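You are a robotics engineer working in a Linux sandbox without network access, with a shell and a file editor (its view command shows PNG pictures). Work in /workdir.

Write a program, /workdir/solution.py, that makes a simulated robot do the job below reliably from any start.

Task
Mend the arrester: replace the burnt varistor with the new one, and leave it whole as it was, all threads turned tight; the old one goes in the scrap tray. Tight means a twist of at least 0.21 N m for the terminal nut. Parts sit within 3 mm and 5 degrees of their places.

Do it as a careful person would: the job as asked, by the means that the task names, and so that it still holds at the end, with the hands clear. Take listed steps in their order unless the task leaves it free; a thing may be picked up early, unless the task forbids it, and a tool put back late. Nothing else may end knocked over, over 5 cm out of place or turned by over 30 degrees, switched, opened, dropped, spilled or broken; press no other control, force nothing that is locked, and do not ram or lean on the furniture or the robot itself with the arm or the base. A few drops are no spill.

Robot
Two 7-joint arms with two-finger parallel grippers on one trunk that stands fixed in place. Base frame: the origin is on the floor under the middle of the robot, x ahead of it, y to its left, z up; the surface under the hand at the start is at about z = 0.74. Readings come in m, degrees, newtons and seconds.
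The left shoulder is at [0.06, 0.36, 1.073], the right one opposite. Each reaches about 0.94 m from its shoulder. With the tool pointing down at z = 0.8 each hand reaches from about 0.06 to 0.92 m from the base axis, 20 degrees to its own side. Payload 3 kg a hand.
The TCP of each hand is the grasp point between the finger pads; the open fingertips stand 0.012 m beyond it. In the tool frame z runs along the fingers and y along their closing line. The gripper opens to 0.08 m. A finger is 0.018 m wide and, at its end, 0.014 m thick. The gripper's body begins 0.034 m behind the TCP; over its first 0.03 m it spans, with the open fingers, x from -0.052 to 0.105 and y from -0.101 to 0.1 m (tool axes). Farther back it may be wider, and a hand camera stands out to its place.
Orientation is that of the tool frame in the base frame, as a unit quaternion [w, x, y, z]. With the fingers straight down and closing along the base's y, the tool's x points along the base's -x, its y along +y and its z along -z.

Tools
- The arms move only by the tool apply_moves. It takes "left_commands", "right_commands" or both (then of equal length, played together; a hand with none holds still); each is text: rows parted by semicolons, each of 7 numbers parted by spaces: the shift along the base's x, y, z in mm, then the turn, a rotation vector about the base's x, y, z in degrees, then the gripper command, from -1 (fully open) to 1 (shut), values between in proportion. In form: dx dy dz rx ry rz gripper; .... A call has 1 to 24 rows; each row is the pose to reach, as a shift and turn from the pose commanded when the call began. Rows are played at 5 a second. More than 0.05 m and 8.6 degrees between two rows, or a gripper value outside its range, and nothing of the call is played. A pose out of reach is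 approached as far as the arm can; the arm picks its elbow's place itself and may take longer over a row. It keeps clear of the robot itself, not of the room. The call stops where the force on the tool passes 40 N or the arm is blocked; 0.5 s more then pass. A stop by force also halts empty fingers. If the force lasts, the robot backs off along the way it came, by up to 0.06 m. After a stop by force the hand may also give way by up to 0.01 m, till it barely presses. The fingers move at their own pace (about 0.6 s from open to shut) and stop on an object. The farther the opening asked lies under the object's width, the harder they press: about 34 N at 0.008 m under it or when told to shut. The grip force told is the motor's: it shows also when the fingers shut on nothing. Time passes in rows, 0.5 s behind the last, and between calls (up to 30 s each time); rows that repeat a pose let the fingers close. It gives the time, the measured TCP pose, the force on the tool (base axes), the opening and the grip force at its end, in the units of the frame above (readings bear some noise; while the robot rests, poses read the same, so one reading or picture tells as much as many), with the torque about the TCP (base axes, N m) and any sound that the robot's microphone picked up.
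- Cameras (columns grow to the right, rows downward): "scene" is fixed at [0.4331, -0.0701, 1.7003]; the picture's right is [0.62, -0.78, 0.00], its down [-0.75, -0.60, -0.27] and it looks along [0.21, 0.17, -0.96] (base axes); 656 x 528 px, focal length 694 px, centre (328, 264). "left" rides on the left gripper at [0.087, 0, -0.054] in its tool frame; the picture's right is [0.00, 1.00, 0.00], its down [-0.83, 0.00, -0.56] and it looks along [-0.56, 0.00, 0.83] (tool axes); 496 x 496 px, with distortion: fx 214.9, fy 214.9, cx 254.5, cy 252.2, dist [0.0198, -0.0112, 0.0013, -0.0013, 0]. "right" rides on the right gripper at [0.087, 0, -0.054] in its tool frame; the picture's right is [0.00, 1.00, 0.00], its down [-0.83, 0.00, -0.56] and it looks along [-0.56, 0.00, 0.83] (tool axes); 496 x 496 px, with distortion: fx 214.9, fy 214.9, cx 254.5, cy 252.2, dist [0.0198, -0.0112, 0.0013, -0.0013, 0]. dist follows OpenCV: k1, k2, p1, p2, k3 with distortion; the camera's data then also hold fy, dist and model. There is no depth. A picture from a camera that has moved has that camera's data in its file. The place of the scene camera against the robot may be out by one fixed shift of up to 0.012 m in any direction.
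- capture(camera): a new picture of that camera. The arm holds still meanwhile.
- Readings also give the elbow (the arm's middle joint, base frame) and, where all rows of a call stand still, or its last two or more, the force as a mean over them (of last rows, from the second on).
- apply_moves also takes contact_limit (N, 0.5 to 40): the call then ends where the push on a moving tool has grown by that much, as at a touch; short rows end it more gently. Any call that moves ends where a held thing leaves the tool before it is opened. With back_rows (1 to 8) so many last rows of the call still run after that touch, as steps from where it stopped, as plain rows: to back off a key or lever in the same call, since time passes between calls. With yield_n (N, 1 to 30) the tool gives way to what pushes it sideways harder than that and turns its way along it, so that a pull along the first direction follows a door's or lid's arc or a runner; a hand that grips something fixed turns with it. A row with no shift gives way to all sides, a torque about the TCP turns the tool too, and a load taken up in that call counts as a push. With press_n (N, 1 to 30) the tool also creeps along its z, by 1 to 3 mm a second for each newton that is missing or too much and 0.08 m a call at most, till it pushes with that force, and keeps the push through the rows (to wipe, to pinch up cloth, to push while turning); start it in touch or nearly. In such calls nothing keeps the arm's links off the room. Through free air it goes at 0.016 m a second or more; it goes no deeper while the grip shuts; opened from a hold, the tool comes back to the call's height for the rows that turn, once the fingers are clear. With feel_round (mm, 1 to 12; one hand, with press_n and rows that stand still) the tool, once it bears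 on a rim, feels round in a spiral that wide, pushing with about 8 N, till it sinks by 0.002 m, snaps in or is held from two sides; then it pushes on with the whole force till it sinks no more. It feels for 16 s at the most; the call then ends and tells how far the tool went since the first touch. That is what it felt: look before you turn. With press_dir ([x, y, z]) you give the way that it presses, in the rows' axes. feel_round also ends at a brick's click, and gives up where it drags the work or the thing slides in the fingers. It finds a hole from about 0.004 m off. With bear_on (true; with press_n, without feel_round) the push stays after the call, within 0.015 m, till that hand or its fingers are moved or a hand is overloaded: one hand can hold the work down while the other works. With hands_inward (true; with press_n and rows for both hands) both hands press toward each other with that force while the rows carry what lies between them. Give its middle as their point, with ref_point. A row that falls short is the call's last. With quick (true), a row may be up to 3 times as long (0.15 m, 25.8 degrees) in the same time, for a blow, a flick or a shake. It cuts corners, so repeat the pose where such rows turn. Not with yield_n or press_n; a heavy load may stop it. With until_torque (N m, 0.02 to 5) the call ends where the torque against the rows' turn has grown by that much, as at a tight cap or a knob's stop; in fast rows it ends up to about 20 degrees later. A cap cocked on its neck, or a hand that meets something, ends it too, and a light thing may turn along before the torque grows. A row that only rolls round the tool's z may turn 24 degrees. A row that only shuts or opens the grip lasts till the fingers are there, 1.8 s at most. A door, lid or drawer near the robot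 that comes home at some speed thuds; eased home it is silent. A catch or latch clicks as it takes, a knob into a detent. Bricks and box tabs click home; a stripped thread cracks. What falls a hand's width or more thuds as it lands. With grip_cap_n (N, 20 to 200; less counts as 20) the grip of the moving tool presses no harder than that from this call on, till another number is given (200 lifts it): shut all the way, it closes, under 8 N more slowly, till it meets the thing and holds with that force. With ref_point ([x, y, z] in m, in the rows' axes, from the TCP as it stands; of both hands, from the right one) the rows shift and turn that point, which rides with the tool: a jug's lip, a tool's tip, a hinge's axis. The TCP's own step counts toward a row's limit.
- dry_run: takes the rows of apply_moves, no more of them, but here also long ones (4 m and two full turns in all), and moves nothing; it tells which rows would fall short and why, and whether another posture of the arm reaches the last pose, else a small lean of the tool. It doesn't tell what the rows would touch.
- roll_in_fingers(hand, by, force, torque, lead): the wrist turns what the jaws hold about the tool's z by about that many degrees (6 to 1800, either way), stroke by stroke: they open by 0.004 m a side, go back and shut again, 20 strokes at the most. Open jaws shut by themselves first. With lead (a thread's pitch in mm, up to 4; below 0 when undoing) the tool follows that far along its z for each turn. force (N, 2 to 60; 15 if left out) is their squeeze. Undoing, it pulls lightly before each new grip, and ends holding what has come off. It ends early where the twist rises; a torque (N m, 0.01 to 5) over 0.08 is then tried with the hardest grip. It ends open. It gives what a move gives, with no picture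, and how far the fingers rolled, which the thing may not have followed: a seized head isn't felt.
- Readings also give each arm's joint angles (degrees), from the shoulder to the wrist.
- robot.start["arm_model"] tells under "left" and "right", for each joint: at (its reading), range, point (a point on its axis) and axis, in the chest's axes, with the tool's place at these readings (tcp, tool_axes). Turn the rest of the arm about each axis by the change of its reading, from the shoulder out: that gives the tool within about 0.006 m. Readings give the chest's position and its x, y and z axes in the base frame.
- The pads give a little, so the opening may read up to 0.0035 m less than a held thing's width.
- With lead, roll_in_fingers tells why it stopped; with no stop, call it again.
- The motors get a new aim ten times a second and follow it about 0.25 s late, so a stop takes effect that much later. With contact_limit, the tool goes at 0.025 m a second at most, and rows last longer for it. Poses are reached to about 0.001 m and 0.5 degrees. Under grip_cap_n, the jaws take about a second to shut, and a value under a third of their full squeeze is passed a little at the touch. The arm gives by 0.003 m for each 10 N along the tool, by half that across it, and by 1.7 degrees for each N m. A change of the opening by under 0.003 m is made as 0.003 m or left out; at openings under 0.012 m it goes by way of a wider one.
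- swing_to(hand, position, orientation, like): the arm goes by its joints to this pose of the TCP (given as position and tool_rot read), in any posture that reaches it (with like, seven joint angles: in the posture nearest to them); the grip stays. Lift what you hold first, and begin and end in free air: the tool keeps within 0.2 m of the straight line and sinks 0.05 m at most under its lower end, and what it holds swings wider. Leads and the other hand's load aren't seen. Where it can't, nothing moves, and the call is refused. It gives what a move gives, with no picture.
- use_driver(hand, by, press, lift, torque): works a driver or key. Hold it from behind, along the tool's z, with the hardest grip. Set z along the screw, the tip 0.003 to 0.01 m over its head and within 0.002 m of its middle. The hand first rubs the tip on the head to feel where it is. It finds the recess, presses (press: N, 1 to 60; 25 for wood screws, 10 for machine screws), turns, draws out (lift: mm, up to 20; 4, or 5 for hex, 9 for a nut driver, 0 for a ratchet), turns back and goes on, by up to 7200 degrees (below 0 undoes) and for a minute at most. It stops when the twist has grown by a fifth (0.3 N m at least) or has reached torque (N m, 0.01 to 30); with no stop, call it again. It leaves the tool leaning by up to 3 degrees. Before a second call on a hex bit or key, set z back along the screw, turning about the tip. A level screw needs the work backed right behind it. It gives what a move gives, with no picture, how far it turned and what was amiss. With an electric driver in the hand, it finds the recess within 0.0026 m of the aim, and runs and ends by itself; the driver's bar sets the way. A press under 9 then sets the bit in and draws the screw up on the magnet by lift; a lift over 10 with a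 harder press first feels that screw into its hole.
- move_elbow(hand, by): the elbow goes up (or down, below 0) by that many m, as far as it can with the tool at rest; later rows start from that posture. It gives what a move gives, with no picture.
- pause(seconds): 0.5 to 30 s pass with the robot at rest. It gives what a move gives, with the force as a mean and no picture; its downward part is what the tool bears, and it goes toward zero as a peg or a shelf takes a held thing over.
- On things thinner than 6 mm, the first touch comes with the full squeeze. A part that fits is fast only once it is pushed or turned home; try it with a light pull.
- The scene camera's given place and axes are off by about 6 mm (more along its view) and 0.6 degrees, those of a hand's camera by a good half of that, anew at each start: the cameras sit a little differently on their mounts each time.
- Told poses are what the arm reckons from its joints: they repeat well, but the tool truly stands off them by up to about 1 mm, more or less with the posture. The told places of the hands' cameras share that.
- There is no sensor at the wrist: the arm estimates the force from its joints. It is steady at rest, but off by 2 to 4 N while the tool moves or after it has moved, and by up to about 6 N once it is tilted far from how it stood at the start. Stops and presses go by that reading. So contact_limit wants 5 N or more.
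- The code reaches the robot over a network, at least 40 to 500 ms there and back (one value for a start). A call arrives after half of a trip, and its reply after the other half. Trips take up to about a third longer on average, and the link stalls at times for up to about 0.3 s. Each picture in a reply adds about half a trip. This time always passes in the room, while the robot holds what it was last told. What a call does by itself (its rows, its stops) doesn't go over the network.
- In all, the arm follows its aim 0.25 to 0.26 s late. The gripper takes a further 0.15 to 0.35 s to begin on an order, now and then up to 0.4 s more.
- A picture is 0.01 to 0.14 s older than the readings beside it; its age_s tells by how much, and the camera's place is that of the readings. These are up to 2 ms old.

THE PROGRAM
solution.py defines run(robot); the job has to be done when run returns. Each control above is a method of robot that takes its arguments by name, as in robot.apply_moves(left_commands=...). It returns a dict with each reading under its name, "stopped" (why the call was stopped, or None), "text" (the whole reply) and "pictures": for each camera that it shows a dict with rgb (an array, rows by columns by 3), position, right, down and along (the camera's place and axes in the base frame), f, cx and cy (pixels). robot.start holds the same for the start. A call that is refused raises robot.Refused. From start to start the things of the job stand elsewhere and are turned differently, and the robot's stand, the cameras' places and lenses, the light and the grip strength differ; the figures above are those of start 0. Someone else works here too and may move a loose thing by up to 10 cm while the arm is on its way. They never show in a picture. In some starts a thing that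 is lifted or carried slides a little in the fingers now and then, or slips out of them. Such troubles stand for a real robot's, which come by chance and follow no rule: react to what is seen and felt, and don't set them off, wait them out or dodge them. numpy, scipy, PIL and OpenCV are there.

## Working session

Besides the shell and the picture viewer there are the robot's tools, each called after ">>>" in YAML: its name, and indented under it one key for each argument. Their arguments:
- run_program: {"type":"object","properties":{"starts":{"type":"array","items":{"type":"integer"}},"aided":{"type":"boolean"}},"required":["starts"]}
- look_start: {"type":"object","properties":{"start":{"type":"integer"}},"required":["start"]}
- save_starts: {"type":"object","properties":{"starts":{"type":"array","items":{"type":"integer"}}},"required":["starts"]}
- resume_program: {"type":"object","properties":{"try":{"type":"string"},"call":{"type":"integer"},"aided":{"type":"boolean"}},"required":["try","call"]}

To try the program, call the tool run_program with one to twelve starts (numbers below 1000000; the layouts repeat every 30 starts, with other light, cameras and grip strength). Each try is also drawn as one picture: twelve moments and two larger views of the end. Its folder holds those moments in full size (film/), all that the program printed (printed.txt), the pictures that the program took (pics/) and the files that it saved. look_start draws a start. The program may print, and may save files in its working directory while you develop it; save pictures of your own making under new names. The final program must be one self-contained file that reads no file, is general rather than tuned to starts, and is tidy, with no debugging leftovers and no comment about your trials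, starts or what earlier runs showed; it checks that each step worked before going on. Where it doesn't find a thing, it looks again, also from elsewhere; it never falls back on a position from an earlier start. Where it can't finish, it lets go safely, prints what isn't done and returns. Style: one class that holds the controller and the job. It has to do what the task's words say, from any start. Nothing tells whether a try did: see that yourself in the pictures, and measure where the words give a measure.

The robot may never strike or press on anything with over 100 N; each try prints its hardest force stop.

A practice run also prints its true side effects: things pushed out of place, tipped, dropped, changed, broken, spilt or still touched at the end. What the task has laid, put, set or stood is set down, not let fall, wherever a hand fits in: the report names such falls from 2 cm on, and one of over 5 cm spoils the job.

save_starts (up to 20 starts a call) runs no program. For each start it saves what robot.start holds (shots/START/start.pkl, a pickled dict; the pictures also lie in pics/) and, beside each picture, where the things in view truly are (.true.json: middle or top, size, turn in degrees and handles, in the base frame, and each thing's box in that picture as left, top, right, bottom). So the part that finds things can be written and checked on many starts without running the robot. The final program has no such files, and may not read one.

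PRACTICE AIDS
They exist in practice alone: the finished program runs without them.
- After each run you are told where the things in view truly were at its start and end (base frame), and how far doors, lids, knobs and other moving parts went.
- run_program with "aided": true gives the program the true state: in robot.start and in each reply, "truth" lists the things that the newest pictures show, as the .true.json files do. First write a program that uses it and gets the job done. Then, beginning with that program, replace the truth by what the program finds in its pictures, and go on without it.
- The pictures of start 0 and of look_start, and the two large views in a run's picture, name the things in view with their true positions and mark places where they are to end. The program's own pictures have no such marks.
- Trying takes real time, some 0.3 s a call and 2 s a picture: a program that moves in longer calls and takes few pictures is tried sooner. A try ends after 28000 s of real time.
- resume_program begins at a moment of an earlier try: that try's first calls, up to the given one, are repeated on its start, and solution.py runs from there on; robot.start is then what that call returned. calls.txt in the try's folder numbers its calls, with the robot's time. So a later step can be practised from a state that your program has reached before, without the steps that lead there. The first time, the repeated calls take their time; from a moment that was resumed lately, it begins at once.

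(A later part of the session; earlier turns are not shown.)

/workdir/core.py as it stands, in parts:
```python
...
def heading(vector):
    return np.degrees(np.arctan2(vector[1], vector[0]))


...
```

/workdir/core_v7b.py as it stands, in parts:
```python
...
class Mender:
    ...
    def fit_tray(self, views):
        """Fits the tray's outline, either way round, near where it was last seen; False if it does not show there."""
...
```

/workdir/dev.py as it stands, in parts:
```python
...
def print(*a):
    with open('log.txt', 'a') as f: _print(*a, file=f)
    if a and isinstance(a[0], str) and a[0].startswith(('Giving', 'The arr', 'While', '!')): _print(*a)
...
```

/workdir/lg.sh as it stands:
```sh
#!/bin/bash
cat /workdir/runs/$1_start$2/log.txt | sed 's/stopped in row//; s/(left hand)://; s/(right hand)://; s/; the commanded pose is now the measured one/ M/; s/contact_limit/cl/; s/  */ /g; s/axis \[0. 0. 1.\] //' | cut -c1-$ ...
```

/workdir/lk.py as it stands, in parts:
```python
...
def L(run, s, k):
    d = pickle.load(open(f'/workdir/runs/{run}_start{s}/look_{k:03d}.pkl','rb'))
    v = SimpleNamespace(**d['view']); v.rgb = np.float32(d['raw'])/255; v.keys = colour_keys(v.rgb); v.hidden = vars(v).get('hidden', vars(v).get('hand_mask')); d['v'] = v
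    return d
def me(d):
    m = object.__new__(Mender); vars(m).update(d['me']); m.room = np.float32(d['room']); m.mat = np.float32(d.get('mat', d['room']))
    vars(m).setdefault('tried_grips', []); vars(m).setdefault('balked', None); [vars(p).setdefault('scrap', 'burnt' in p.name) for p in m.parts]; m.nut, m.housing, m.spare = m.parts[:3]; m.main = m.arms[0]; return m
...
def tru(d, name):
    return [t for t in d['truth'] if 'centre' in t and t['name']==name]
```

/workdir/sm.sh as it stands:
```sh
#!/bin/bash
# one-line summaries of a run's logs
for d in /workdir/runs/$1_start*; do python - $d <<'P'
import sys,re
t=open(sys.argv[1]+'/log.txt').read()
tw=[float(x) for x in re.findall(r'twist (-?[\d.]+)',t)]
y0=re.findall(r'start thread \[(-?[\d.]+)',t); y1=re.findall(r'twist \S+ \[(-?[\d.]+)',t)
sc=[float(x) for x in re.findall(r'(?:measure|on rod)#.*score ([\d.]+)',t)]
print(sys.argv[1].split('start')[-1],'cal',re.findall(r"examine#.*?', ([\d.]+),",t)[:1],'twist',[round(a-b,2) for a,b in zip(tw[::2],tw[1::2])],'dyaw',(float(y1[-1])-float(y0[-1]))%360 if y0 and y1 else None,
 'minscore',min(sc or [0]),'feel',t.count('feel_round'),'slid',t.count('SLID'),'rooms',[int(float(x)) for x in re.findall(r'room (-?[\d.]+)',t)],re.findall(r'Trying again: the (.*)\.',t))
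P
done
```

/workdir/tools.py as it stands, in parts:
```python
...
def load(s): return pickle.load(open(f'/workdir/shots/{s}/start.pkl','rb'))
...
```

```bash
cd /workdir && ./lg.sh 045 16 200 | grep -v "play {'cl': 7}.*touch" | head -120
```

```text
[7 9s] sighting#3 nut [0.45 0.13] 0.98 err [ -0.3 -0.8 -126. ] tilt 0 yaw -90
[18 20s] examine#7 left nut [450.1 129.8 876. ] [('0/0', 0.76, 606)] err [ 0.1 -0.2 0. ] tilt 0 yaw -90
[18 20s] sighting#7 new varistor [0.41 0.02] 1.0 err [ 1.8 -0.9 -1. ] tilt 0 yaw -23
[18 20s] == carry nut arrester -> table
[67 112s] rest at [440. 270. 754. -86. 0. 0.] room 44.0
[70 117s] DROP nut [442. 240. 920. 64. -44. 0.]
[71 118s] SOUND ['heard: thud']
Trying again: the nut slipped out of the fingers.
[82 133s] tray#10 True [0.494, -0.044] [0.502, -0.042, 0.757]
[82 133s] sighting#10 nut [0.56 0.48] 0.97 err [ 1.8 -0.2 1. ] tilt 180 yaw -38
[93 146s] examine#14 left nut [556.4 479.1 749.3] [('179/153', 0.71, 123), ('1/-15', 0.79, 86)] err [-0.6 0.1 0.3] tilt 180 yaw -38
[93 146s] == carry nut astray -> table
[94 146s] grip left [556. 476. 759. -92. 55. 0.] w 31 then -35 room -35.0
[103 169s] grasp left nut [556.1 475.8 759.2 -91.6 55. 0. ] gap 0.0308 N 32.9
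[106 170s] rest at [ 295. -11. 759. -122. -35. 0.] room 16.0
 SWING 204.6 None [-14.7, -37.4, -0.2, 146.4, -0.1, 71.0, -14.8] [0.3997, 0.4503, 1.1202]
[130 218s] examine#18 left nut [286.3 -18.8 755.7] [('90/-123', 0.69, 118), ('87/60', 0.55, 50)] err [ 0.3 0.2 -0.3] tilt 90 yaw -32
[130 218s] == carry nut astray -> table
[131 218s] grip left [ 281. -27. 759. -123. 55. 0.] w 31 then -35 room 57.0
[138 236s] grasp left nut [ 280.8 -27.2 759.1 -122.9 55. -0. ] gap 0.0308 N 32.7
[140 236s] rest at [287. -21. 759. 17. -35. 0.] room 84.0
 SWING 257.9 stopped the force on the tool passed its limit at 44 N (the readings are from after the stop) M [91.3, 5.5, -58.6, 145.7, 1.6, 43.5, 50.5] [0.4134, 0.1481, 0.8796]
 SWING 271.3 None [-14.4, -37.4, -0.4, 146.5, -0.3, 70.8, -14.3] [0.4001, 0.4502, 1.1201]
[167 283s] examine#22 left nut [290.7 -20. 748.4] [('1/110', 0.81, 169), ('178/-46', 0.54, 70)] err [-0.3 0. -0.6] tilt 0 yaw 159
[167 283s] == carry housing arrester -> table
[173 299s] grasp left housing [ 450.1 129.8 858. -165.6 -0. 0. ] gap 0.0468 N 33.3
[174 302s] rest at [440. 270. 834. -96. 0. 0.] room 70.0
[181 313s] measure#23 housing True [440.2 267.9 791.5] 0/15 score 0.83 err [ 0.2 -0.1 0.5] tilt 0 yaw -53
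[183 315s] == carry varistor arrester -> table
 SWING 320.5 None [-14.4, -37.3, -0.5, 146.3, -0.1, 71.0, -14.7] [0.4002, 0.4505, 1.1203]
[190 330s] grasp left varistor [450.2 129.8 854. -95.6 0. 0.1] gap 0.0296 N 33.5
[191 331s] rest at [330. 60. 756. 14. 0. 0.] room 28.0
[198 343s] measure#25 varistor True [329.5 59.9 751. ] 0/132 score 0.78 err [-0.5 -0.1 0. ] tilt 0 yaw 21
[198 343s] == carry burnt varistor arrester -> tray
[203 352s] grasp left burnt varistor [450.2 129.4 843.5 14.5 -0. -0. ] gap 0.0293 N 32.7
[204 354s] rest at [494. -44. 771. -36. 0. 0.] room 8.0
[208 364s] DROP burnt varistor [398. 10. 840. 14. -48. 0.]
Trying again: the burnt varistor slipped out of the fingers.
 SWING 378.9 None [-14.3, -37.3, -0.5, 146.4, -0.1, 71.0, -14.9] [0.4001, 0.4501, 1.1197]
[221 386s] sighting#28 burnt varistor [ 0.41 -0.02] 0.9 err [ 0.2 1.4 -5. ] tilt 90 yaw -150
[234 400s] examine#32 left burnt varistor [404.8 -17.9 754.2] [('90/116', 0.55, 41), ('102/35', 0.3, -63)] err [-0.2 0.1 -0.8] tilt 90 yaw -150
[234 400s] == carry burnt varistor astray -> tray
[234 400s] grip left [403. -13. 754. -64. 0. 0.] w 30 then 0 room 2.0
[239 412s] grasp left burnt varistor [402.5 -13.4 754.2 -63.6 -0.1 0. ] gap 0.0289 N 32.8
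[240 412s] rest at [ 506. -44. 758. -184. 0. 0.] room 5.0
[243 418s] play {} [ 435.5 -44.3 800.1 -183.9 -0.2 0.1] F [-0.3, 0.0, -1.9] gap 0.0 3 the held thing left the tool M
Trying again: the burnt varistor slipped out of the fingers.
 SWING 431.8 None [-14.3, -37.4, -0.5, 146.4, -0.1, 70.9, -14.7] [0.4002, 0.4496, 1.1199]
[253 438s] sighting#35 burnt varistor [ 0.45 -0.05] 0.57 err [ 1.5 1.1 -1. ] tilt 0 yaw -176
[267 451s] examine#39 left burnt varistor [451.5 -46.6 751. ] [('3/171', 0.57, 63), ('103/23', 0.33, -51)] err [ 0.5 0.4 -0. ] tilt 0 yaw -176
[267 451s] == carry burnt varistor table -> tray
[267 451s] grip left [ 452. -47. 756. -101. 0. 0.] w 30 then 0 room 9.0
[273 458s] measure#40 burnt varistor True [451. -46.2 751. ] 0/0 score 0.7 err [-0. 0.8 0. ] tilt 0 yaw -176
[276 462s] measure#41 burnt varistor True [450.9 -46.1 751. ] 0/0 score 0.65 err [-0.1 0.9 0. ] tilt 0 yaw -176
[278 470s] grasp left burnt varistor [ 451. -46.2 756. -100.9 -0. 0. ] gap 0.0495 N 0.0
Trying again: the fingers did not get hold of the burnt varistor.
 SWING 482.3 None [-14.3, -37.2, -0.4, 146.2, -0.3, 71.1, -14.8] [0.4003, 0.45, 1.1202]
[288 487s] sighting#44 burnt varistor [ 0.45 -0.04] 0.5 err [-0.2 1.9 -1. ] tilt 0 yaw -179
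[301 499s] examine#48 left burnt varistor [449.9 -47.3 750.3] [('1/42', 0.57, 64), ('95/33', 0.31, -52)] err [-0.1 -0.3 -0.7] tilt 0 yaw -179
[301 499s] == carry burnt varistor table -> tray
[301 499s] grip left [450. -47. 768. -81. 0. 0.] w 30 then 0 room 7.0
[307 506s] measure#49 burnt varistor True [449.1 -46.1 751. ] 0/0 score 0.64 err [-0.9 0.9 0. ] tilt 0 yaw -179
[310 511s] measure#50 burnt varistor True [449.6 -46.2 751. ] 0/0 score 0.61 err [-0.4 0.8 0. ] tilt 0 yaw -179
[313 519s] grasp left burnt varistor [449.6 -46.3 767.7 -81. 0.1 0.1] gap 0.0488 N 0.1
Trying again: the fingers did not get hold of the burnt varistor.
 SWING 531.9 None [-14.5, -37.4, -0.1, 146.5, -0.3, 70.8, -14.3] [0.4003, 0.4495, 1.12]
[323 538s] sighting#53 burnt varistor [ 0.45 -0.05] 0.46 err [-2.7 -0.7 -1. ] tilt 0 yaw -180
[337 551s] examine#57 left burnt varistor [448.3 -45.8 750.3] [('0/153', 0.59, 76), ('108/6', 0.32, -65)] err [ 0.3 0.2 -0.7] tilt 0 yaw -180
[337 551s] == carry burnt varistor table -> tray
[337 551s] grip left [448. -46. 756. -62. 0. 0.] w 30 then 0 room 5.0
[343 559s] measure#58 burnt varistor True [448.1 -45.5 751. ] 0/0 score 0.63 err [0.1 0.5 0. ] tilt 0 yaw -180
[346 564s] measure#59 burnt varistor True [448. -44.9 751. ] 0/0 score 0.58 err [-0. 1.1 0. ] tilt 0 yaw -180
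[349 572s] grasp left burnt varistor [447.9 -44.7 756. -61.6 -0. -0. ] gap 0.0491 N 0.0
Trying again: the fingers did not get hold of the burnt varistor.
 SWING 584.5 None [-14.5, -37.3, -0.3, 146.4, 0.0, 70.9, -14.9] [0.4002, 0.4504, 1.1202]
[359 589s] sighting#62 burnt varistor [0.39 0.02] 0.56 err [-60.1 63.3 -1. ] tilt 0 yaw -176
[373 603s] examine#66 left burnt varistor [389.4 21.2 750.5] [('0/127', 0.82, 180), ('90/37', 0.39, -19)] err [-56.6 65.2 -0.5] tilt 0 yaw -176
[373 603s] == carry burnt varistor table -> tray
[373 603s] grip left [ 389. 21. 768. -181. 0. 0.] w 30 then 0 room 13.0
[379 609s] measure#67 burnt varistor True [390.1 21.1 751. ] 0/0 score 0.84 err [-55.9 65.1 0. ] tilt 0 yaw -176
[382 613s] measure#68 burnt varistor True [390. 21. 751.] 0/0 score 0.85 err [-56. 65. 0.] tilt 0 yaw -176
[383 615s] grasp left burnt varistor [ 390. 21.1 767.5 -181.3 -0. -0.1] gap 0.0289 N 33.6
[384 616s] rest at [ 497. -15. 771. -201. 0. 0.] room 8.0
[389 621s] fit tray#69 True [0.91, 0.19] red 1.0 [-5. -1.] [ 497. -15. 812. -201. 0. -0.] [ 400. -450. 1120. -0. -0. 0.]
[389 621s] rest at [ 499. -15. 771. -201. 0. 0.] room 8.0
[396 630s] sighting#70 burnt varistor [ 0.49 -0.02] 0.96 err [43.2 27.9 -1. ] tilt 0 yaw -176
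[396 630s] == carry new varistor table -> arrester
[396 630s] grip left [ 413. 20. 756. -171. 0. 0.] w 30 then 0 room 10.0
[401 635s] measure#71 new varistor True [498.1 -20.5 751. ] 0/0 score 0.69 err [ 1.1 -1.5 -3. ] tilt 0 yaw -70
Trying again: the new varistor has moved.
[401 635s] == carry new varistor table -> arrester
[401 635s] grip left [ 498. -20. 768. -201. 0. 0.] w 30 then 0 room 4.0
[405 639s] measure#72 new varistor True [494.8 -17.8 751. ] 0/0 score 0.73 err [-2.2 1.2 -3. ] tilt 0 yaw -70
[408 643s] measure#73 new varistor True [494.5 -18.1 751. ] 0/0 score 0.52 err [-2.5 0.9 -3. ] tilt 0 yaw -70
[409 645s] grasp left new varistor [ 494.7 -17.8 767.5 -201.3 0. 0. ] gap 0.0289 N 33.3
[416 662s] play {'press_n': 8, 'feel_round': 4} [ 448.2 130.8 841.8 -201.4 0.7 0.2] F [2.3, -1.2, -0.1] gap 0.0289 3 it sank and bears again, or is held from two sides M
[420 665s] on rod#74 new varistor 0.1 score 0.73 err [ 0.1 -0.2 0. ] tilt 0 yaw -75
[420 665s] == carry varistor table -> arrester
[420 665s] grip left [329. 60. 756. 19. 0. 0.] w 30 then 0 room 32.0
[425 676s] measure#75 varistor True [330.1 60. 751. ] 0/132 score 0.79 err [ 0.1 -0. 0. ] tilt 0 yaw 21
[428 679s] measure#76 varistor True [330.1 60. 751. ] 0/132 score 0.79 err [ 0.1 -0. 0. ] tilt 0 yaw 21
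[429 681s] grasp left varistor [330. 60.1 756. 18.6 0. -0. ] gap 0.03 N 32.7
[431 684s] play {} [329.7 60. 828. 18.3 0.1 -0.1] F [1.9, -0.7, -2.6] gap 0.0 4 the held thing left the tool M
Trying again: the varistor slipped out of the fingers.
 SWING 689.9 None [-14.7, -37.3, -0.3, 146.3, 0.0, 71.0, -14.7] [0.4001, 0.451, 1.1202]
[440 697s] tray#79 True [0.499, -0.015] []
[440 697s] sighting#79 varistor [0.32 0.12] 0.99 no truth
[453 711s] examine#83 left varistor [315.6 119.2 750.8] [('0/85', 0.75, 168), ('93/41', 0.36, -34)] no truth
[453 711s] == carry varistor table -> arrester
[453 711s] grip left [316. 119. 756. 2. 0. 0.] w 30 then 0 room 32.0
[459 718s] measure#84 varistor True [315.2 119.6 751. ] 0/0 score 0.85 no truth
[461 722s] measure#85 varistor True [315.2 119.6 751. ] 0/0 score 0.75 no truth
[463 724s] grasp left varistor [315.3 119.5 756.1 2.1 0. 0. ] gap 0.03 N 32.8
[471 738s] on rod#86 varistor -0.4 score 0.83 err [ 0.1 -0.2 0. ] tilt 180 yaw 3
[471 738s] == carry housing table -> arrester
[471 738s] grip left [440. 268. 834. -88. 0. 0.] w 47 then 0 room 70.0
[476 745s] measure#87 housing True [440.2 268.6 791.5] 0/15 score 0.78 err [0.2 0.6 0.5] tilt 0 yaw -53
[479 749s] measure#88 housing True [440.1 268.4 791.5] 0/15 score 0.76 err [0.1 0.4 0.5] tilt 0 yaw -53
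[480 751s] grasp left housing [440.2 268.4 834. -87.9 -0. 0. ] gap 0.046 N 32.7
[490 773s] on rod#89 housing -0.3 score 0.74 err [ 0.1 -1.2 0.5] tilt 0 yaw -124
```

```bash
cd /workdir && ./lg.sh 045 21 200 | grep -v "play {'cl': 7}.*touch" | tail -40; ./sm.sh 045
```

```text
[164 328s] == carry varistor table -> arrester
[164 328s] grip left [ 718. 42. 756. -130. 0. 0.] w 30 then 0 room 15.0
[169 335s] measure#23 varistor True [716.8 41.8 751. ] 0/0 score 0.81 err [-0.2 -0.2 0. ] tilt 0 yaw -90
[172 340s] measure#24 varistor True [716.7 41.9 751. ] 0/0 score 0.71 err [-0.3 -0.1 0. ] tilt 0 yaw -90
[173 342s] grasp left varistor [ 716.8 41.7 756. -129.8 -0. 0. ] gap 0.029 N 41.4
[181 357s] on rod#25 varistor -1.1 score 0.68 err [-0.7 -0.2 0. ] tilt 0 yaw -90
[181 357s] == carry housing table -> arrester
[181 357s] grip left [ 560. 160. 834. -130. 0. 0.] w 47 then 0 room 50.0
[185 363s] measure#26 housing True [559.7 160.1 791.5] 0/147 score 0.79 err [-1.3 0.1 0.5] tilt 0 yaw -40
[188 368s] measure#27 housing True [559.9 160.2 791.5] 0/147 score 0.74 err [-1.1 0.2 0.5] tilt 0 yaw -40
[189 370s] grasp left housing [ 559.8 160.1 834. -129.8 -0.1 0. ] gap 0.047 N 41.0
[194 378s] DROP housing [ 603. 166. 865. -130. 43. 0.]
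[196 380s] SOUND ['heard: thud, thud']
Trying again: the housing slipped out of the fingers.
[206 396s] sighting#30 housing [0.6 0.05] 0.02 err [ -67.2 -112.2 717. ] tilt 90 yaw 13
[212 407s] sighting#33 housing [0.85 0.5 ] 0.66 err [186.6 337.5 717. ] tilt 90 yaw 13
[223 424s] examine#37 left housing [852.6 498.5 791.5] [('2/166', 0.07, -350), ('97/-119', 0.04, -386)] err [186.6 337.5 758.5] tilt 90 yaw 13
Trying again: the housing was not where it seemed to be.
[229 452s] sighting#40 housing [0.6 0.05] 0.05 err [ -67.2 -112.2 717. ] tilt 90 yaw 13
 SWING 457.8 None [-14.9, -37.5, 0.0, 146.5, 0.1, 70.8, -14.9] [0.4003, 0.4502, 1.1199]
[237 467s] sighting#43 housing [0.85 0.49] 0.67 err [186.8 334.4 717. ] tilt 90 yaw 13
[251 488s] examine#47 left housing [852.8 495.4 791.5] [('6/-70', 0.06, -371), ('96/-0', 0.06, -386)] err [186.8 334.4 758.5] tilt 90 yaw 13
Trying again: the housing was not where it seemed to be.
[257 522s] sighting#50 housing [0.73 0.19] 0.02 err [ 64. 28.3 717. ] tilt 90 yaw 13
 SWING 528.0 None [-14.6, -37.4, -0.3, 146.5, 0.0, 70.8, -14.7] [0.4002, 0.4501, 1.1201]
[265 536s] sighting#53 housing [0.86 0.5 ] 0.65 err [191. 336.3 717. ] tilt 90 yaw 13
[279 558s] examine#57 left housing [857. 497.3 791.5] [('28/-130', 0.03, -373), ('92/-90', 0.07, -392)] err [191. 336.3 758.5] tilt 90 yaw 13
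Trying again: the housing was not where it seemed to be.
[285 591s] sighting#60 housing [0.6 0.05] 0.01 err [ -67.2 -112.2 717. ] tilt 90 yaw 13
 SWING 597.0 None [-14.5, -37.2, -0.3, 146.3, -0.2, 70.9, -14.7] [0.4006, 0.4509, 1.1198]
[293 605s] sighting#63 housing [0.84 0.5 ] 0.69 err [178.7 336. 717. ] tilt 90 yaw 13
[305 624s] examine#67 left housing [844.7 497. 791.5] [('6/-61', 0.07, -349), ('40/101', 0.05, -385)] err [178.7 336. 758.5] tilt 90 yaw 13
Trying again: the housing was not where it seemed to be.
[311 656s] sighting#70 housing [0.72 0.19] 0.03 err [ 52.2 24.8 717. ] tilt 90 yaw 13
 SWING 662.0 None [-15.1, -37.5, 0.2, 146.5, 0.0, 70.8, -14.9] [0.3999, 0.4501, 1.1197]
[319 670s] sighting#73 housing [0.89 0.5 ] 0.65 err [222.7 336.2 717. ] tilt 90 yaw 13
[333 690s] examine#77 left housing [888.7 497.2 791.5] [('33/160', 0.07, -387), ('7/-8', 0.04, -402)] err [222.7 336.2 758.5] tilt 90 yaw 13
Trying again: the housing was not where it seemed to be.
Giving up: the housing is nowhere to be seen. Not done: close the arrester, tighten the nut.
joints [ -90. -59. -46. 56. -48. 24. -174.] [ 54. 70. 110. 147. 54. 92. 94.]
10 cal ['0.81'] twist [0.33] dyaw 108.0 minscore 0.66 feel 0 slid 0 rooms [26, 54, 30, 8, 8, 32, 30, 55, 42] []
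16 cal ['0.76'] twist [0.38] dyaw 108.0 minscore 0.52 feel 1 slid 0 rooms [44, -35, 16, 57, 84, 70, 28, 8, 2, 5, 9, 7, 5, 13, 8, 8, 10, 4, 32, 32, 70, 69] ['nut slipped out of the fingers', 'burnt varistor slipped out of the fingers', 'burnt varistor slipped out of the fingers', 'fingers did not get hold of the burnt varistor', 'fingers did not get hold of the burnt varistor', 'fingers did not get hold of the burnt varistor', 'new varistor has moved', 'varistor slipped out of the fingers']
19 cal ['0.86'] twist [0.62] dyaw 106.0 minscore 0.74 feel 0 slid 0 rooms [24, 58, 9, 96, 32, 8, 8, 28, 19, 82, 42] ['housing slipped out of the fingers', 'varistor slipped out of the fingers']
21 cal ['0.7'] twist [] dyaw None minscore 0.68 feel 0 slid 0 rooms [22, 47, 15, 8, 8, 31, 15, 50] ['left hand did not get where it was sent', 'left hand did not get where it was sent', 'housing slipped out of the fingers', 'housing was not where it seemed to be', 'housing was not where it seemed to be', 'housing was not where it seemed to be', 'housing was not where it seemed to be', 'housing was not where it seemed to be']
27 cal ['0.75'] twist [0.39] dyaw 106.0 minscore 0.67 feel 0 slid 0 rooms [37, 66, 15, 89, 28, 8, 8, 29, 46, 60, -37, 70, 75, 24, 41, 60, 43] ['nut slipped out of the fingers', 'housing slipped out of the fingers']
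3 cal ['0.79'] twist [0.51] dyaw 110.0 minscore 0.51 feel 0 slid 0 rooms [37, 47, 28, 8, 13, 8, 8, 28, 31, 69, 37] ['burnt varistor slipped out of the fingers']
```

```bash
cd /workdir && cat lk.py; cat tools.py | head -60; sed -n '143,156p' runs/045_start16/calls.txt | cut -c1-260; echo; sed -n '240,246p;268,281p' runs/045_start16/calls.txt | cut -c1-220
```

```text
import pickle, numpy as np, cv2, glob
from types import SimpleNamespace
import core
from core import *
from tools import save, grid
def L(run, s, k):
    d = pickle.load(open(f'/workdir/runs/{run}_start{s}/look_{k:03d}.pkl','rb'))
    v = SimpleNamespace(**d['view']); v.rgb = np.float32(d['raw'])/255; v.keys = colour_keys(v.rgb); v.hidden = vars(v).get('hidden', vars(v).get('hand_mask')); d['v'] = v
    return d
def me(d):
    m = object.__new__(Mender); vars(m).update(d['me']); m.room = np.float32(d['room']); m.mat = np.float32(d.get('mat', d['room']))
    vars(m).setdefault('tried_grips', []); vars(m).setdefault('balked', None); [vars(p).setdefault('scrap', 'burnt' in p.name) for p in m.parts]; m.nut, m.housing, m.spare = m.parts[:3]; m.main = m.arms[0]; return m
def crop(v, p, r=50, k=4, keys=False, lines=None):
    c = project(v, p).round().astype(int); im = (v.rgb*255).astype(np.uint8)
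    if keys:
        im = np.zeros_like(im)
        for n, col in dict(mat=(40,60,140), red=(220,30,30), green=(30,200,30), gold=(240,200,30), grey=(150,150,150)).items(): im[v.keys[n]] = col
    im = cv2.copyMakeBorder(im, r,r,r,r, cv2.BORDER_CONSTANT); c = np.clip(c,0,495)
    im = cv2.resize(im[c[1]:c[1]+2*r, c[0]:c[0]+2*r], None, fx=k, fy=k, interpolation=cv2.INTER_CUBIC)
    for q in ([] if lines is None else project(v, lines)): cv2.circle(im, tuple(((q-c+r+.5)*k-.5).round().astype(int).tolist()), 1, (255,0,255), -1)
    return im
def tru(d, name):
    return [t for t in d['truth'] if 'centre' in t and t['name']==name]
import pickle, json, numpy as np, cv2
def load(s): return pickle.load(open(f'/workdir/shots/{s}/start.pkl','rb'))
def truth(s):
    out=[]
    for c in ['scene','left','right']:
        out+=json.load(open(f'/workdir/shots/{s}/pics/000_{c}.true.json'))['things']
    return out
def save(p,rgb): cv2.imwrite(p,np.ascontiguousarray(rgb[...,::-1]))
def grid(ims,n):
    h=max(i.shape[0] for i in ims); w=max(i.shape[1] for i in ims)
    rows=(len(ims)+n-1)//n
    G=np.zeros((rows*h,n*w,3),np.uint8)
    for k,i in enumerate(ims): G[k//n*h:k//n*h+i.shape[0],k%n*w:k%n*w+i.shape[1]]=i
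    return G
143 244.5 s apply_moves
144 246.3 s apply_moves
145 247.1 s apply_moves
146 249.9 s apply_moves
147 251.1 s apply_moves
148 252.0 s apply_moves
149 253.2 s apply_moves
150 254.7 s apply_moves
151 257.9 s swing_to
152 258.9 s apply_moves
153 260.2 s apply_moves
154 262.8 s apply_moves
155 264.7 s apply_moves
156 264.7 s capture

240 412.5 s apply_moves
241 413.5 s apply_moves
242 417.4 s apply_moves
243 418.4 s apply_moves
244 420.0 s apply_moves
245 422.2 s apply_moves
246 426.5 s apply_moves
268 453.5 s apply_moves
269 454.3 s apply_moves
270 456.2 s apply_moves
271 457.0 s apply_moves
272 457.8 s apply_moves
273 457.8 s capture
274 458.7 s apply_moves
275 462.5 s apply_moves
276 462.5 s capture
277 469.0 s apply_moves
278 470.2 s apply_moves
279 471.3 s apply_moves
280 474.2 s apply_moves
281 477.1 s apply_moves
```

```bash
cd /workdir && python - <<'E'
import pickle, numpy as np, cv2, sys
sys.path.insert(0,'.')
import core
ims=[]
for k in (26,29,32,33,36,39,40,41,45,50,59,66):
    d=pickle.load(open(f'runs/045_start16/look_{k:03d}.pkl','rb'))
    T={t['name']:(np.round(t['centre'],3).tolist(),round(t['yaw'])) for t in d['truth'] if 'centre' in t and ('varistor' in t['name'] or 'tray' in t['name'])}
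    tr=d['me']['tray']
    print(k,d['pose'].round(3),round(d['gap'],3),T,'| mine',tr.centre.round(3),round(core.heading(tr.axes[:,0])))
    im=cv2.resize(np.ascontiguousarray(d['raw']),(400,400),interpolation=cv2.INTER_AREA); cv2.putText(im,str(k),(5,25),0,0.8,(255,255,0),2); ims.append(im)
cv2.imwrite('m.png',np.vstack([np.hstack(ims[i:i+4]) for i in (0,4,8)])[...,::-1])
E
```

```text
26 [  0.549   0.3     1.061 -44.773  -0.125   0.299] 0.08 {'varistor': ([0.33, 0.06, 0.751], 21), 'burnt varistor': ([0.405, -0.018, 0.755], -150)} | mine [ 0.494 -0.044] 86
29 [ 4.0500e-01 -1.8000e-02  8.3800e-01  3.7341e+01 -1.0900e-01 -3.7000e-02] 0.08 {'varistor': ([0.33, 0.06, 0.751], 21), 'burnt varistor': ([0.405, -0.018, 0.755], -150), 'scrap tray': ([0.508, -0.042, 0.757], -98)} | mine [ 0.501 -0.044] 82
32 [ 4.05000e-01 -1.70000e-02  7.98000e-01 -2.32361e+02 -5.10000e-02
 -1.03000e-01] 0.08 {'varistor': ([0.33, 0.06, 0.751], 21), 'burnt varistor': ([0.405, -0.018, 0.755], -150), 'scrap tray': ([0.508, -0.042, 0.757], -98)} | mine [ 0.501 -0.044] 82
33 [ 5.5000e-01  3.0000e-01  1.0600e+00 -4.5178e+01 -4.4000e-02 -1.0600e-01] 0.08 {'varistor': ([0.33, 0.06, 0.751], 21), 'burnt varistor': ([0.451, -0.047, 0.751], -176)} | mine [ 0.501 -0.044] 82
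36 [ 0.453 -0.046  0.839 39.408 -0.077  0.216] 0.08 {'varistor': ([0.33, 0.06, 0.751], 21), 'burnt varistor': ([0.451, -0.047, 0.751], -176), 'scrap tray': ([0.519, -0.041, 0.757], -97)} | mine [ 0.512 -0.044] 83
39 [ 4.52000e-01 -4.50000e-02  7.98000e-01 -2.30927e+02  1.53000e-01
  5.40000e-02] 0.08 {'varistor': ([0.33, 0.06, 0.751], 21), 'burnt varistor': ([0.451, -0.047, 0.751], -176), 'scrap tray': ([0.519, -0.041, 0.757], -97)} | mine [ 0.512 -0.044] 83
40 [ 4.52000e-01 -4.70000e-02  8.02000e-01 -1.00873e+02 -1.61000e-01
  1.50000e-02] 0.049 {'varistor': ([0.411, 0.021, 0.751], -23), 'burnt varistor': ([0.451, -0.047, 0.751], -176), 'scrap tray': ([0.519, -0.041, 0.757], -97)} | mine [ 0.512 -0.044] 83
41 [ 4.51000e-01 -4.60000e-02  7.56000e-01 -1.00873e+02 -1.61000e-01
  1.50000e-02] 0.049 {'varistor': ([0.411, 0.021, 0.751], -23), 'burnt varistor': ([0.451, -0.047, 0.751], -176), 'scrap tray': ([0.519, -0.041, 0.757], -97)} | mine [ 0.512 -0.044] 83
45 [ 0.45  -0.045  0.838 39.153  0.077 -0.216] 0.08 {'varistor': ([0.33, 0.06, 0.751], 21), 'burnt varistor': ([0.45, -0.047, 0.751], -179), 'scrap tray': ([0.516, -0.044, 0.757], -100)} | mine [ 0.51  -0.045] 79
50 [ 4.4900e-01 -4.6000e-02  7.6800e-01 -8.0991e+01  3.1100e-01  1.8700e-01] 0.05 {'varistor': ([0.411, 0.021, 0.751], -23), 'burnt varistor': ([0.45, -0.047, 0.751], -179), 'scrap tray': ([0.516, -0.044, 0.757], -100)} | mine [ 0.51  -0.045] 79
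59 [ 4.4800e-01 -4.6000e-02  7.5600e-01 -6.1692e+01 -1.5700e-01 -4.0000e-02] 0.049 {'varistor': ([0.411, 0.021, 0.751], -23), 'burnt varistor': ([0.448, -0.046, 0.751], -180), 'scrap tray': ([0.511, -0.028, 0.757], -81)} | mine [ 0.507 -0.028] 99
66 [ 3.86000e-01  1.90000e-02  7.93000e-01 -2.31336e+02  4.00000e-03
 -2.56000e-01] 0.08 {'varistor': ([0.33, 0.06, 0.751], 21), 'burnt varistor': ([0.446, -0.044, 0.751], -176), 'scrap tray': ([0.504, -0.014, 0.757], -62)} | mine [ 0.497 -0.015] 118
```

View /workdir/m.png

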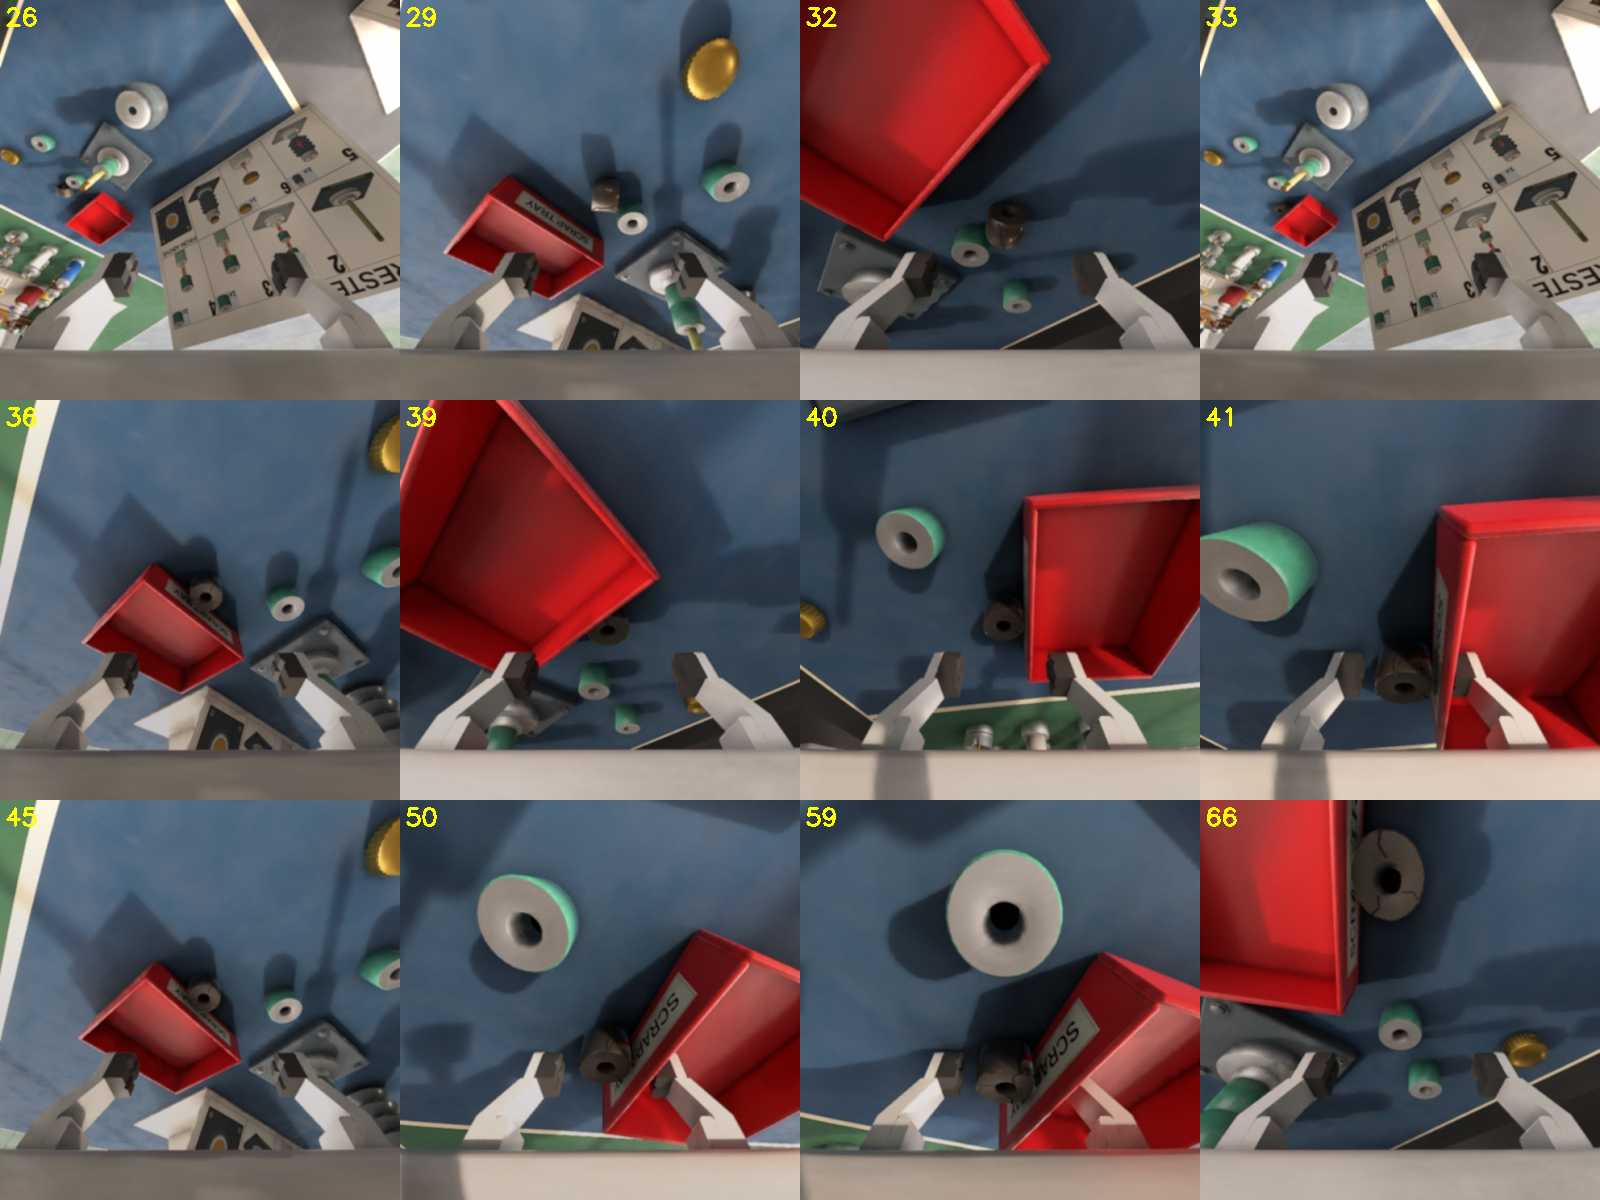

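```bash
cd /workdir && ./lg.sh 045 21 220 | grep -v "play {'cl': 7}.*touch" | head -28; for s in 10 3 19 27; do echo "--- $s"; ./lg.sh 045 $s 150 | grep -E "SWING|DROP|GLIDE|joints|== carry|Trying" | cut -c1-110; done
```

```text
[7 11s] sighting#3 nut [0.69 0.18] 0.94 err [ -6.2 5. -126. ] tilt 0 yaw -90
[18 26s] examine#7 left nut [699.3 179.8 876. ] [('0/0', 0.7, 491)] err [-0.7 -0.2 0. ] tilt 0 yaw -90
[18 26s] sighting#7 new varistor [0.72 0.33] 0.96 err [-4.5 6.8 -1. ] tilt 0 yaw 27
[18 26s] == carry nut arrester -> table
[67 136s] rest at [630. 300. 754. -51. 0. 0.] room 22.0
[74 151s] measure#8 nut True [629.9 300.2 749. ] 0/-175 score 0.89 err [-1.1 0.2 0. ] tilt 0 yaw -139
[74 151s] == carry housing arrester -> table
[80 163s] grasp left housing [699.2 179.7 858. -50.9 0. -0. ] gap 0.0467 N 40.5
[81 166s] rest at [560. 160. 834. -1. 0. 0.] room 47.0
[88 178s] measure#9 housing True [560.2 159.9 791.5] 0/147 score 0.77 err [-0.8 -0.1 0.5] tilt 0 yaw -40
[90 181s] == carry varistor arrester -> table
[94 189s] grasp left varistor [699.3 179.8 854. -1. -0.1 0.1] gap 0.029 N 40.5
[95 191s] rest at [720. 40. 756. -41. 0. 0.] room 15.0
[98 195s] GLIDE [719.9 40.8 915. -1. 49.1 0. ] miss [ -0.6 0.7 -0.5 0.3 -28.4 0.3] [20.9, 69.5, 8.9, 28.5, -0.1, 101.3, 24.5]
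Trying again: the left hand did not get where it was sent.
[103 212s] GLIDE [719.3 41.5 801.2 -0.8 20.7 0.3] miss [-1.7 0.2 20.6 -0. -0.2 -0.1] [20.1, 70.7, 9.0, 40.0, -0.6, 88.6, 23.8]
Trying again: the left hand did not get where it was sent.
[112 226s] sighting#13 varistor [0.72 0.04] 0.95 err [ 0.2 1.1 -1. ] tilt 0 yaw -90
[126 252s] examine#17 right varistor [717.7 42.1 751. ] [('0/0', 0.88, 243), ('90/75', 0.4, -24)] err [0.7 0.1 0. ] tilt 0 yaw -90
[126 252s] == carry burnt varistor arrester -> tray
[133 272s] grasp left burnt varistor [699.3 179.7 843.5 -0. 0. 0. ] gap 0.0287 N 41.2
[134 274s] rest at [604. 10. 771. 60. 0. 0.] room 8.0
[138 281s] fit tray#18 True [0.97, 0.05] red 1.0 [-1. 0.] [604. 10. 813. 60. -0. -0.] [ 400. -450. 1120. 0. 0. 0.]
[138 281s] rest at [605. 8. 771. 60. 0. 0.] room 8.0
[144 291s] sighting#19 burnt varistor [0.61 0.02] 0.94 err [ 3.6 8.2 -4. ] tilt 0 yaw -30
[144 291s] == carry new varistor table -> arrester
[144 291s] grip left [ 716. 327. 756. -110. 0. 0.] w 30 then 0 room 31.0
[150 302s] measure#20 new varistor True [718.7 319.1 751. ] 0/0 score 0.81 err [-1.3 -0.9 0. ] tilt 0 yaw 27
--- 10
[18 21s] == carry nut arrester -> table
[74 130s] == carry housing arrester -> table
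[92 157s] == carry varistor arrester -> table
[104 176s] == carry burnt varistor arrester -> tray
[120 201s] == carry new varistor table -> arrester
[139 231s] == carry varistor table -> arrester
[156 258s] == carry housing table -> arrester
[172 287s] == carry nut table -> arrester
joints [ -39. -40. -18. 62. -40. 17. -171.] [ 30. 66. 52. 146. 14. 72. 94.]
--- 3
[18 28s] == carry nut arrester -> table
[74 153s] == carry housing arrester -> table
[92 186s] == carry varistor arrester -> table
[104 209s] == carry burnt varistor arrester -> tray
[114 228s] DROP burnt varistor [698. 99. 865. -1. -40. 0.]
Trying again: the burnt varistor slipped out of the fingers.
[139 265s] == carry burnt varistor table -> tray
[161 306s] == carry new varistor table -> arrester
[181 344s] == carry varistor table -> arrester
[197 374s] == carry housing table -> arrester
[216 413s] == carry nut table -> arrester
joints [ -56. -46. -22. 64. -52. 20. -166.] [ 29. 70. 54. 146. 24. 76. 101.]
--- 19
[18 21s] == carry nut arrester -> table
[74 132s] == carry housing arrester -> table
[85 152s] DROP housing [512. -18. 875. -32. 48. 0.]
Trying again: the housing slipped out of the fingers.
[108 178s] == carry housing astray -> table
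 SWING 219.0 None [-14.4, -37.2, -0.4, 146.3, -0.1, 71.1, -14.5] [0.3999, 0.4505, 1.1197]
[143 246s] == carry varistor arrester -> table
[152 260s] DROP varistor [ 503. 137. 840. -162. 44. 0.]
Trying again: the varistor slipped out of the fingers.
 SWING 273.5 None [-14.9, -37.4, 0.0, 146.3, 0.1, 71.1, -14.8] [0.3999, 0.4502, 1.1204]
[177 293s] == carry burnt varistor arrester -> tray
[194 321s] == carry new varistor table -> arrester
[212 348s] == carry varistor table -> arrester
[227 372s] == carry housing table -> arrester
[245 404s] == carry nut table -> arrester
joints [ -64. -50. -13. 76. -66. 17. -166.] [ 32. 69. 83. 146. 30. 80. 103.]
--- 27
[18 22s] == carry nut arrester -> table
[71 130s] DROP nut [514. 247. 880. 70. -40. 0.]
Trying again: the nut slipped out of the fingers.
 SWING 144.1 None [-14.3, -37.2, -0.4, 146.2, -0.2, 71.1, -14.6] [0.4005, 0.4495, 1.1201]
[95 166s] == carry housing arrester -> table
[106 190s] DROP housing [ 496. 237. 875. -160. -45. 0.]
Trying again: the housing slipped out of the fingers.
[129 220s] == carry housing astray -> table
[165 290s] == carry varistor arrester -> table
[177 310s] == carry burnt varistor arrester -> tray
[193 338s] == carry new varistor table -> arrester
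[211 367s] == carry varistor table -> arrester
[228 397s] == carry housing table -> arrester
[245 432s] == carry nut table -> arrester
[278 492s] == carry nut astray -> arrester
[313 548s] == carry nut astray -> arrester
 SWING 589.5 None [-14.3, -37.4, -0.5, 146.3, -0.3, 71.1, -14.5] [0.3998, 0.4502, 1.1206]
[345 602s] == carry nut table -> arrester
 SWING 752.6 None [-14.5, -37.2, -0.3, 146.2, -0.2, 71.2, -14.7] [0.4001, 0.4501, 1.1202]
joints [-112. -57. -37. 84. -54. 5. -203.] [ 54. 39. 138. 166. 66. 73. 97.]
```

```bash
cd /workdir && cat > t30.py <<'E'
from lk import *
import time
for run,s,ks in ('045',16,range(36,40)),('045',16,range(45,49)),('045',16,range(29,33)),('045',16,range(63,67)),('045',16,range(33,36)),('045',16,range(54,58)):
    ds=[L(run,s,k) for k in ks]; m=me(ds[-1]); T=[t for d in ds for t in tru(d,'scrap tray')]
    fits=[]; om=core.match
    def mm(*a,**k): f=om(*a,**k); fits.append(f); return f
    core.match=mm; t=time.time(); before=m.tray.centre.copy()
    ok=m.fit_tray([d['v'] for d in ds]); core.match=om
    print(list(ks),ok,before.round(4),m.tray.centre.round(4),round(heading(m.tray.axes[:,0])),T and (T[-1]['centre'],T[-1]['yaw'],T[-1].get('size')),[(round(f.score,2),(f.camera*1000).round(1)) for f in fits],round(time.time()-t,1))
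E
python t30.py
```

```text
[36, 37, 38, 39] True [ 0.5124 -0.0443] [ 0.5189 -0.0418] 83 ([0.519, -0.041, 0.757], -97.0, [0.13, 0.1, 0.035]) [(np.float64(0.85), array([-0.6,  1.5,  0.2,  7.6,  3.4,  2.2])), (np.float64(0.22), array([ -0.4,  -4.2,  -1.6, -12.5,  -6. ,  -3.9]))] 0.2
[45, 46, 47, 48] True [ 0.5098 -0.0448] [ 0.5159 -0.044 ] 79 ([0.516, -0.044, 0.757], -100.0, [0.13, 0.1, 0.035]) [(np.float64(0.75), array([-0.5,  2.4,  0.3, 11. ,  2.2,  1.5])), (np.float64(0.38), array([  1.1,  -3.1,  -4.2, -10.3,  -8.7,  -6.4]))] 0.2
[29, 30, 31, 32] True [ 0.5013 -0.0441] [ 0.5078 -0.0425] 82 ([0.508, -0.042, 0.757], -98.0, [0.13, 0.1, 0.035]) [(np.float64(0.75), array([-0.6,  0.1,  0.3,  0.5,  2.6,  2.1])), (np.float64(0.17), array([-1.1,  1.5, -1.3, -2.1, -6.2, -4.2]))] 0.2
[63, 64, 65, 66] True [ 0.4968 -0.0148] [ 0.505  -0.0146] 118 ([0.504, -0.014, 0.757], -62.0, [0.13, 0.1, 0.035]) [(np.float64(0.87), array([ 0.8, -0.1, -0.9, -3.1, -5.3, -3.7])), (np.float64(0.33), array([-7.4,  4.5, -8.8, -2.3,  8.1,  7.7]))] 0.2
[33, 34, 35] True [ 0.5013 -0.0441] [ 0.5122 -0.0444] 83 ([0.519, -0.041, 0.757], -97.0, [0.13, 0.1, 0.035]) [(np.float64(0.81), array([  0.3,  -0.9, -10.8,   3.1,   0. ,   0.1])), (np.float64(0.49), array([ 2. , -3.2,  3.1,  3.1,  0.7, -2.4]))] 0.1
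[54, 55, 56, 57] True [ 0.5067 -0.028 ] [ 0.5111 -0.0279] 99 ([0.511, -0.028, 0.757], -81.0, [0.13, 0.1, 0.035]) [(np.float64(0.74), array([-0.8,  1.6,  0. ,  5.7,  3.5,  2.6])), (np.float64(0.25), array([ 1.6,  1.2, 11.2, -3.1, 10.9,  6.9]))] 0.2
```

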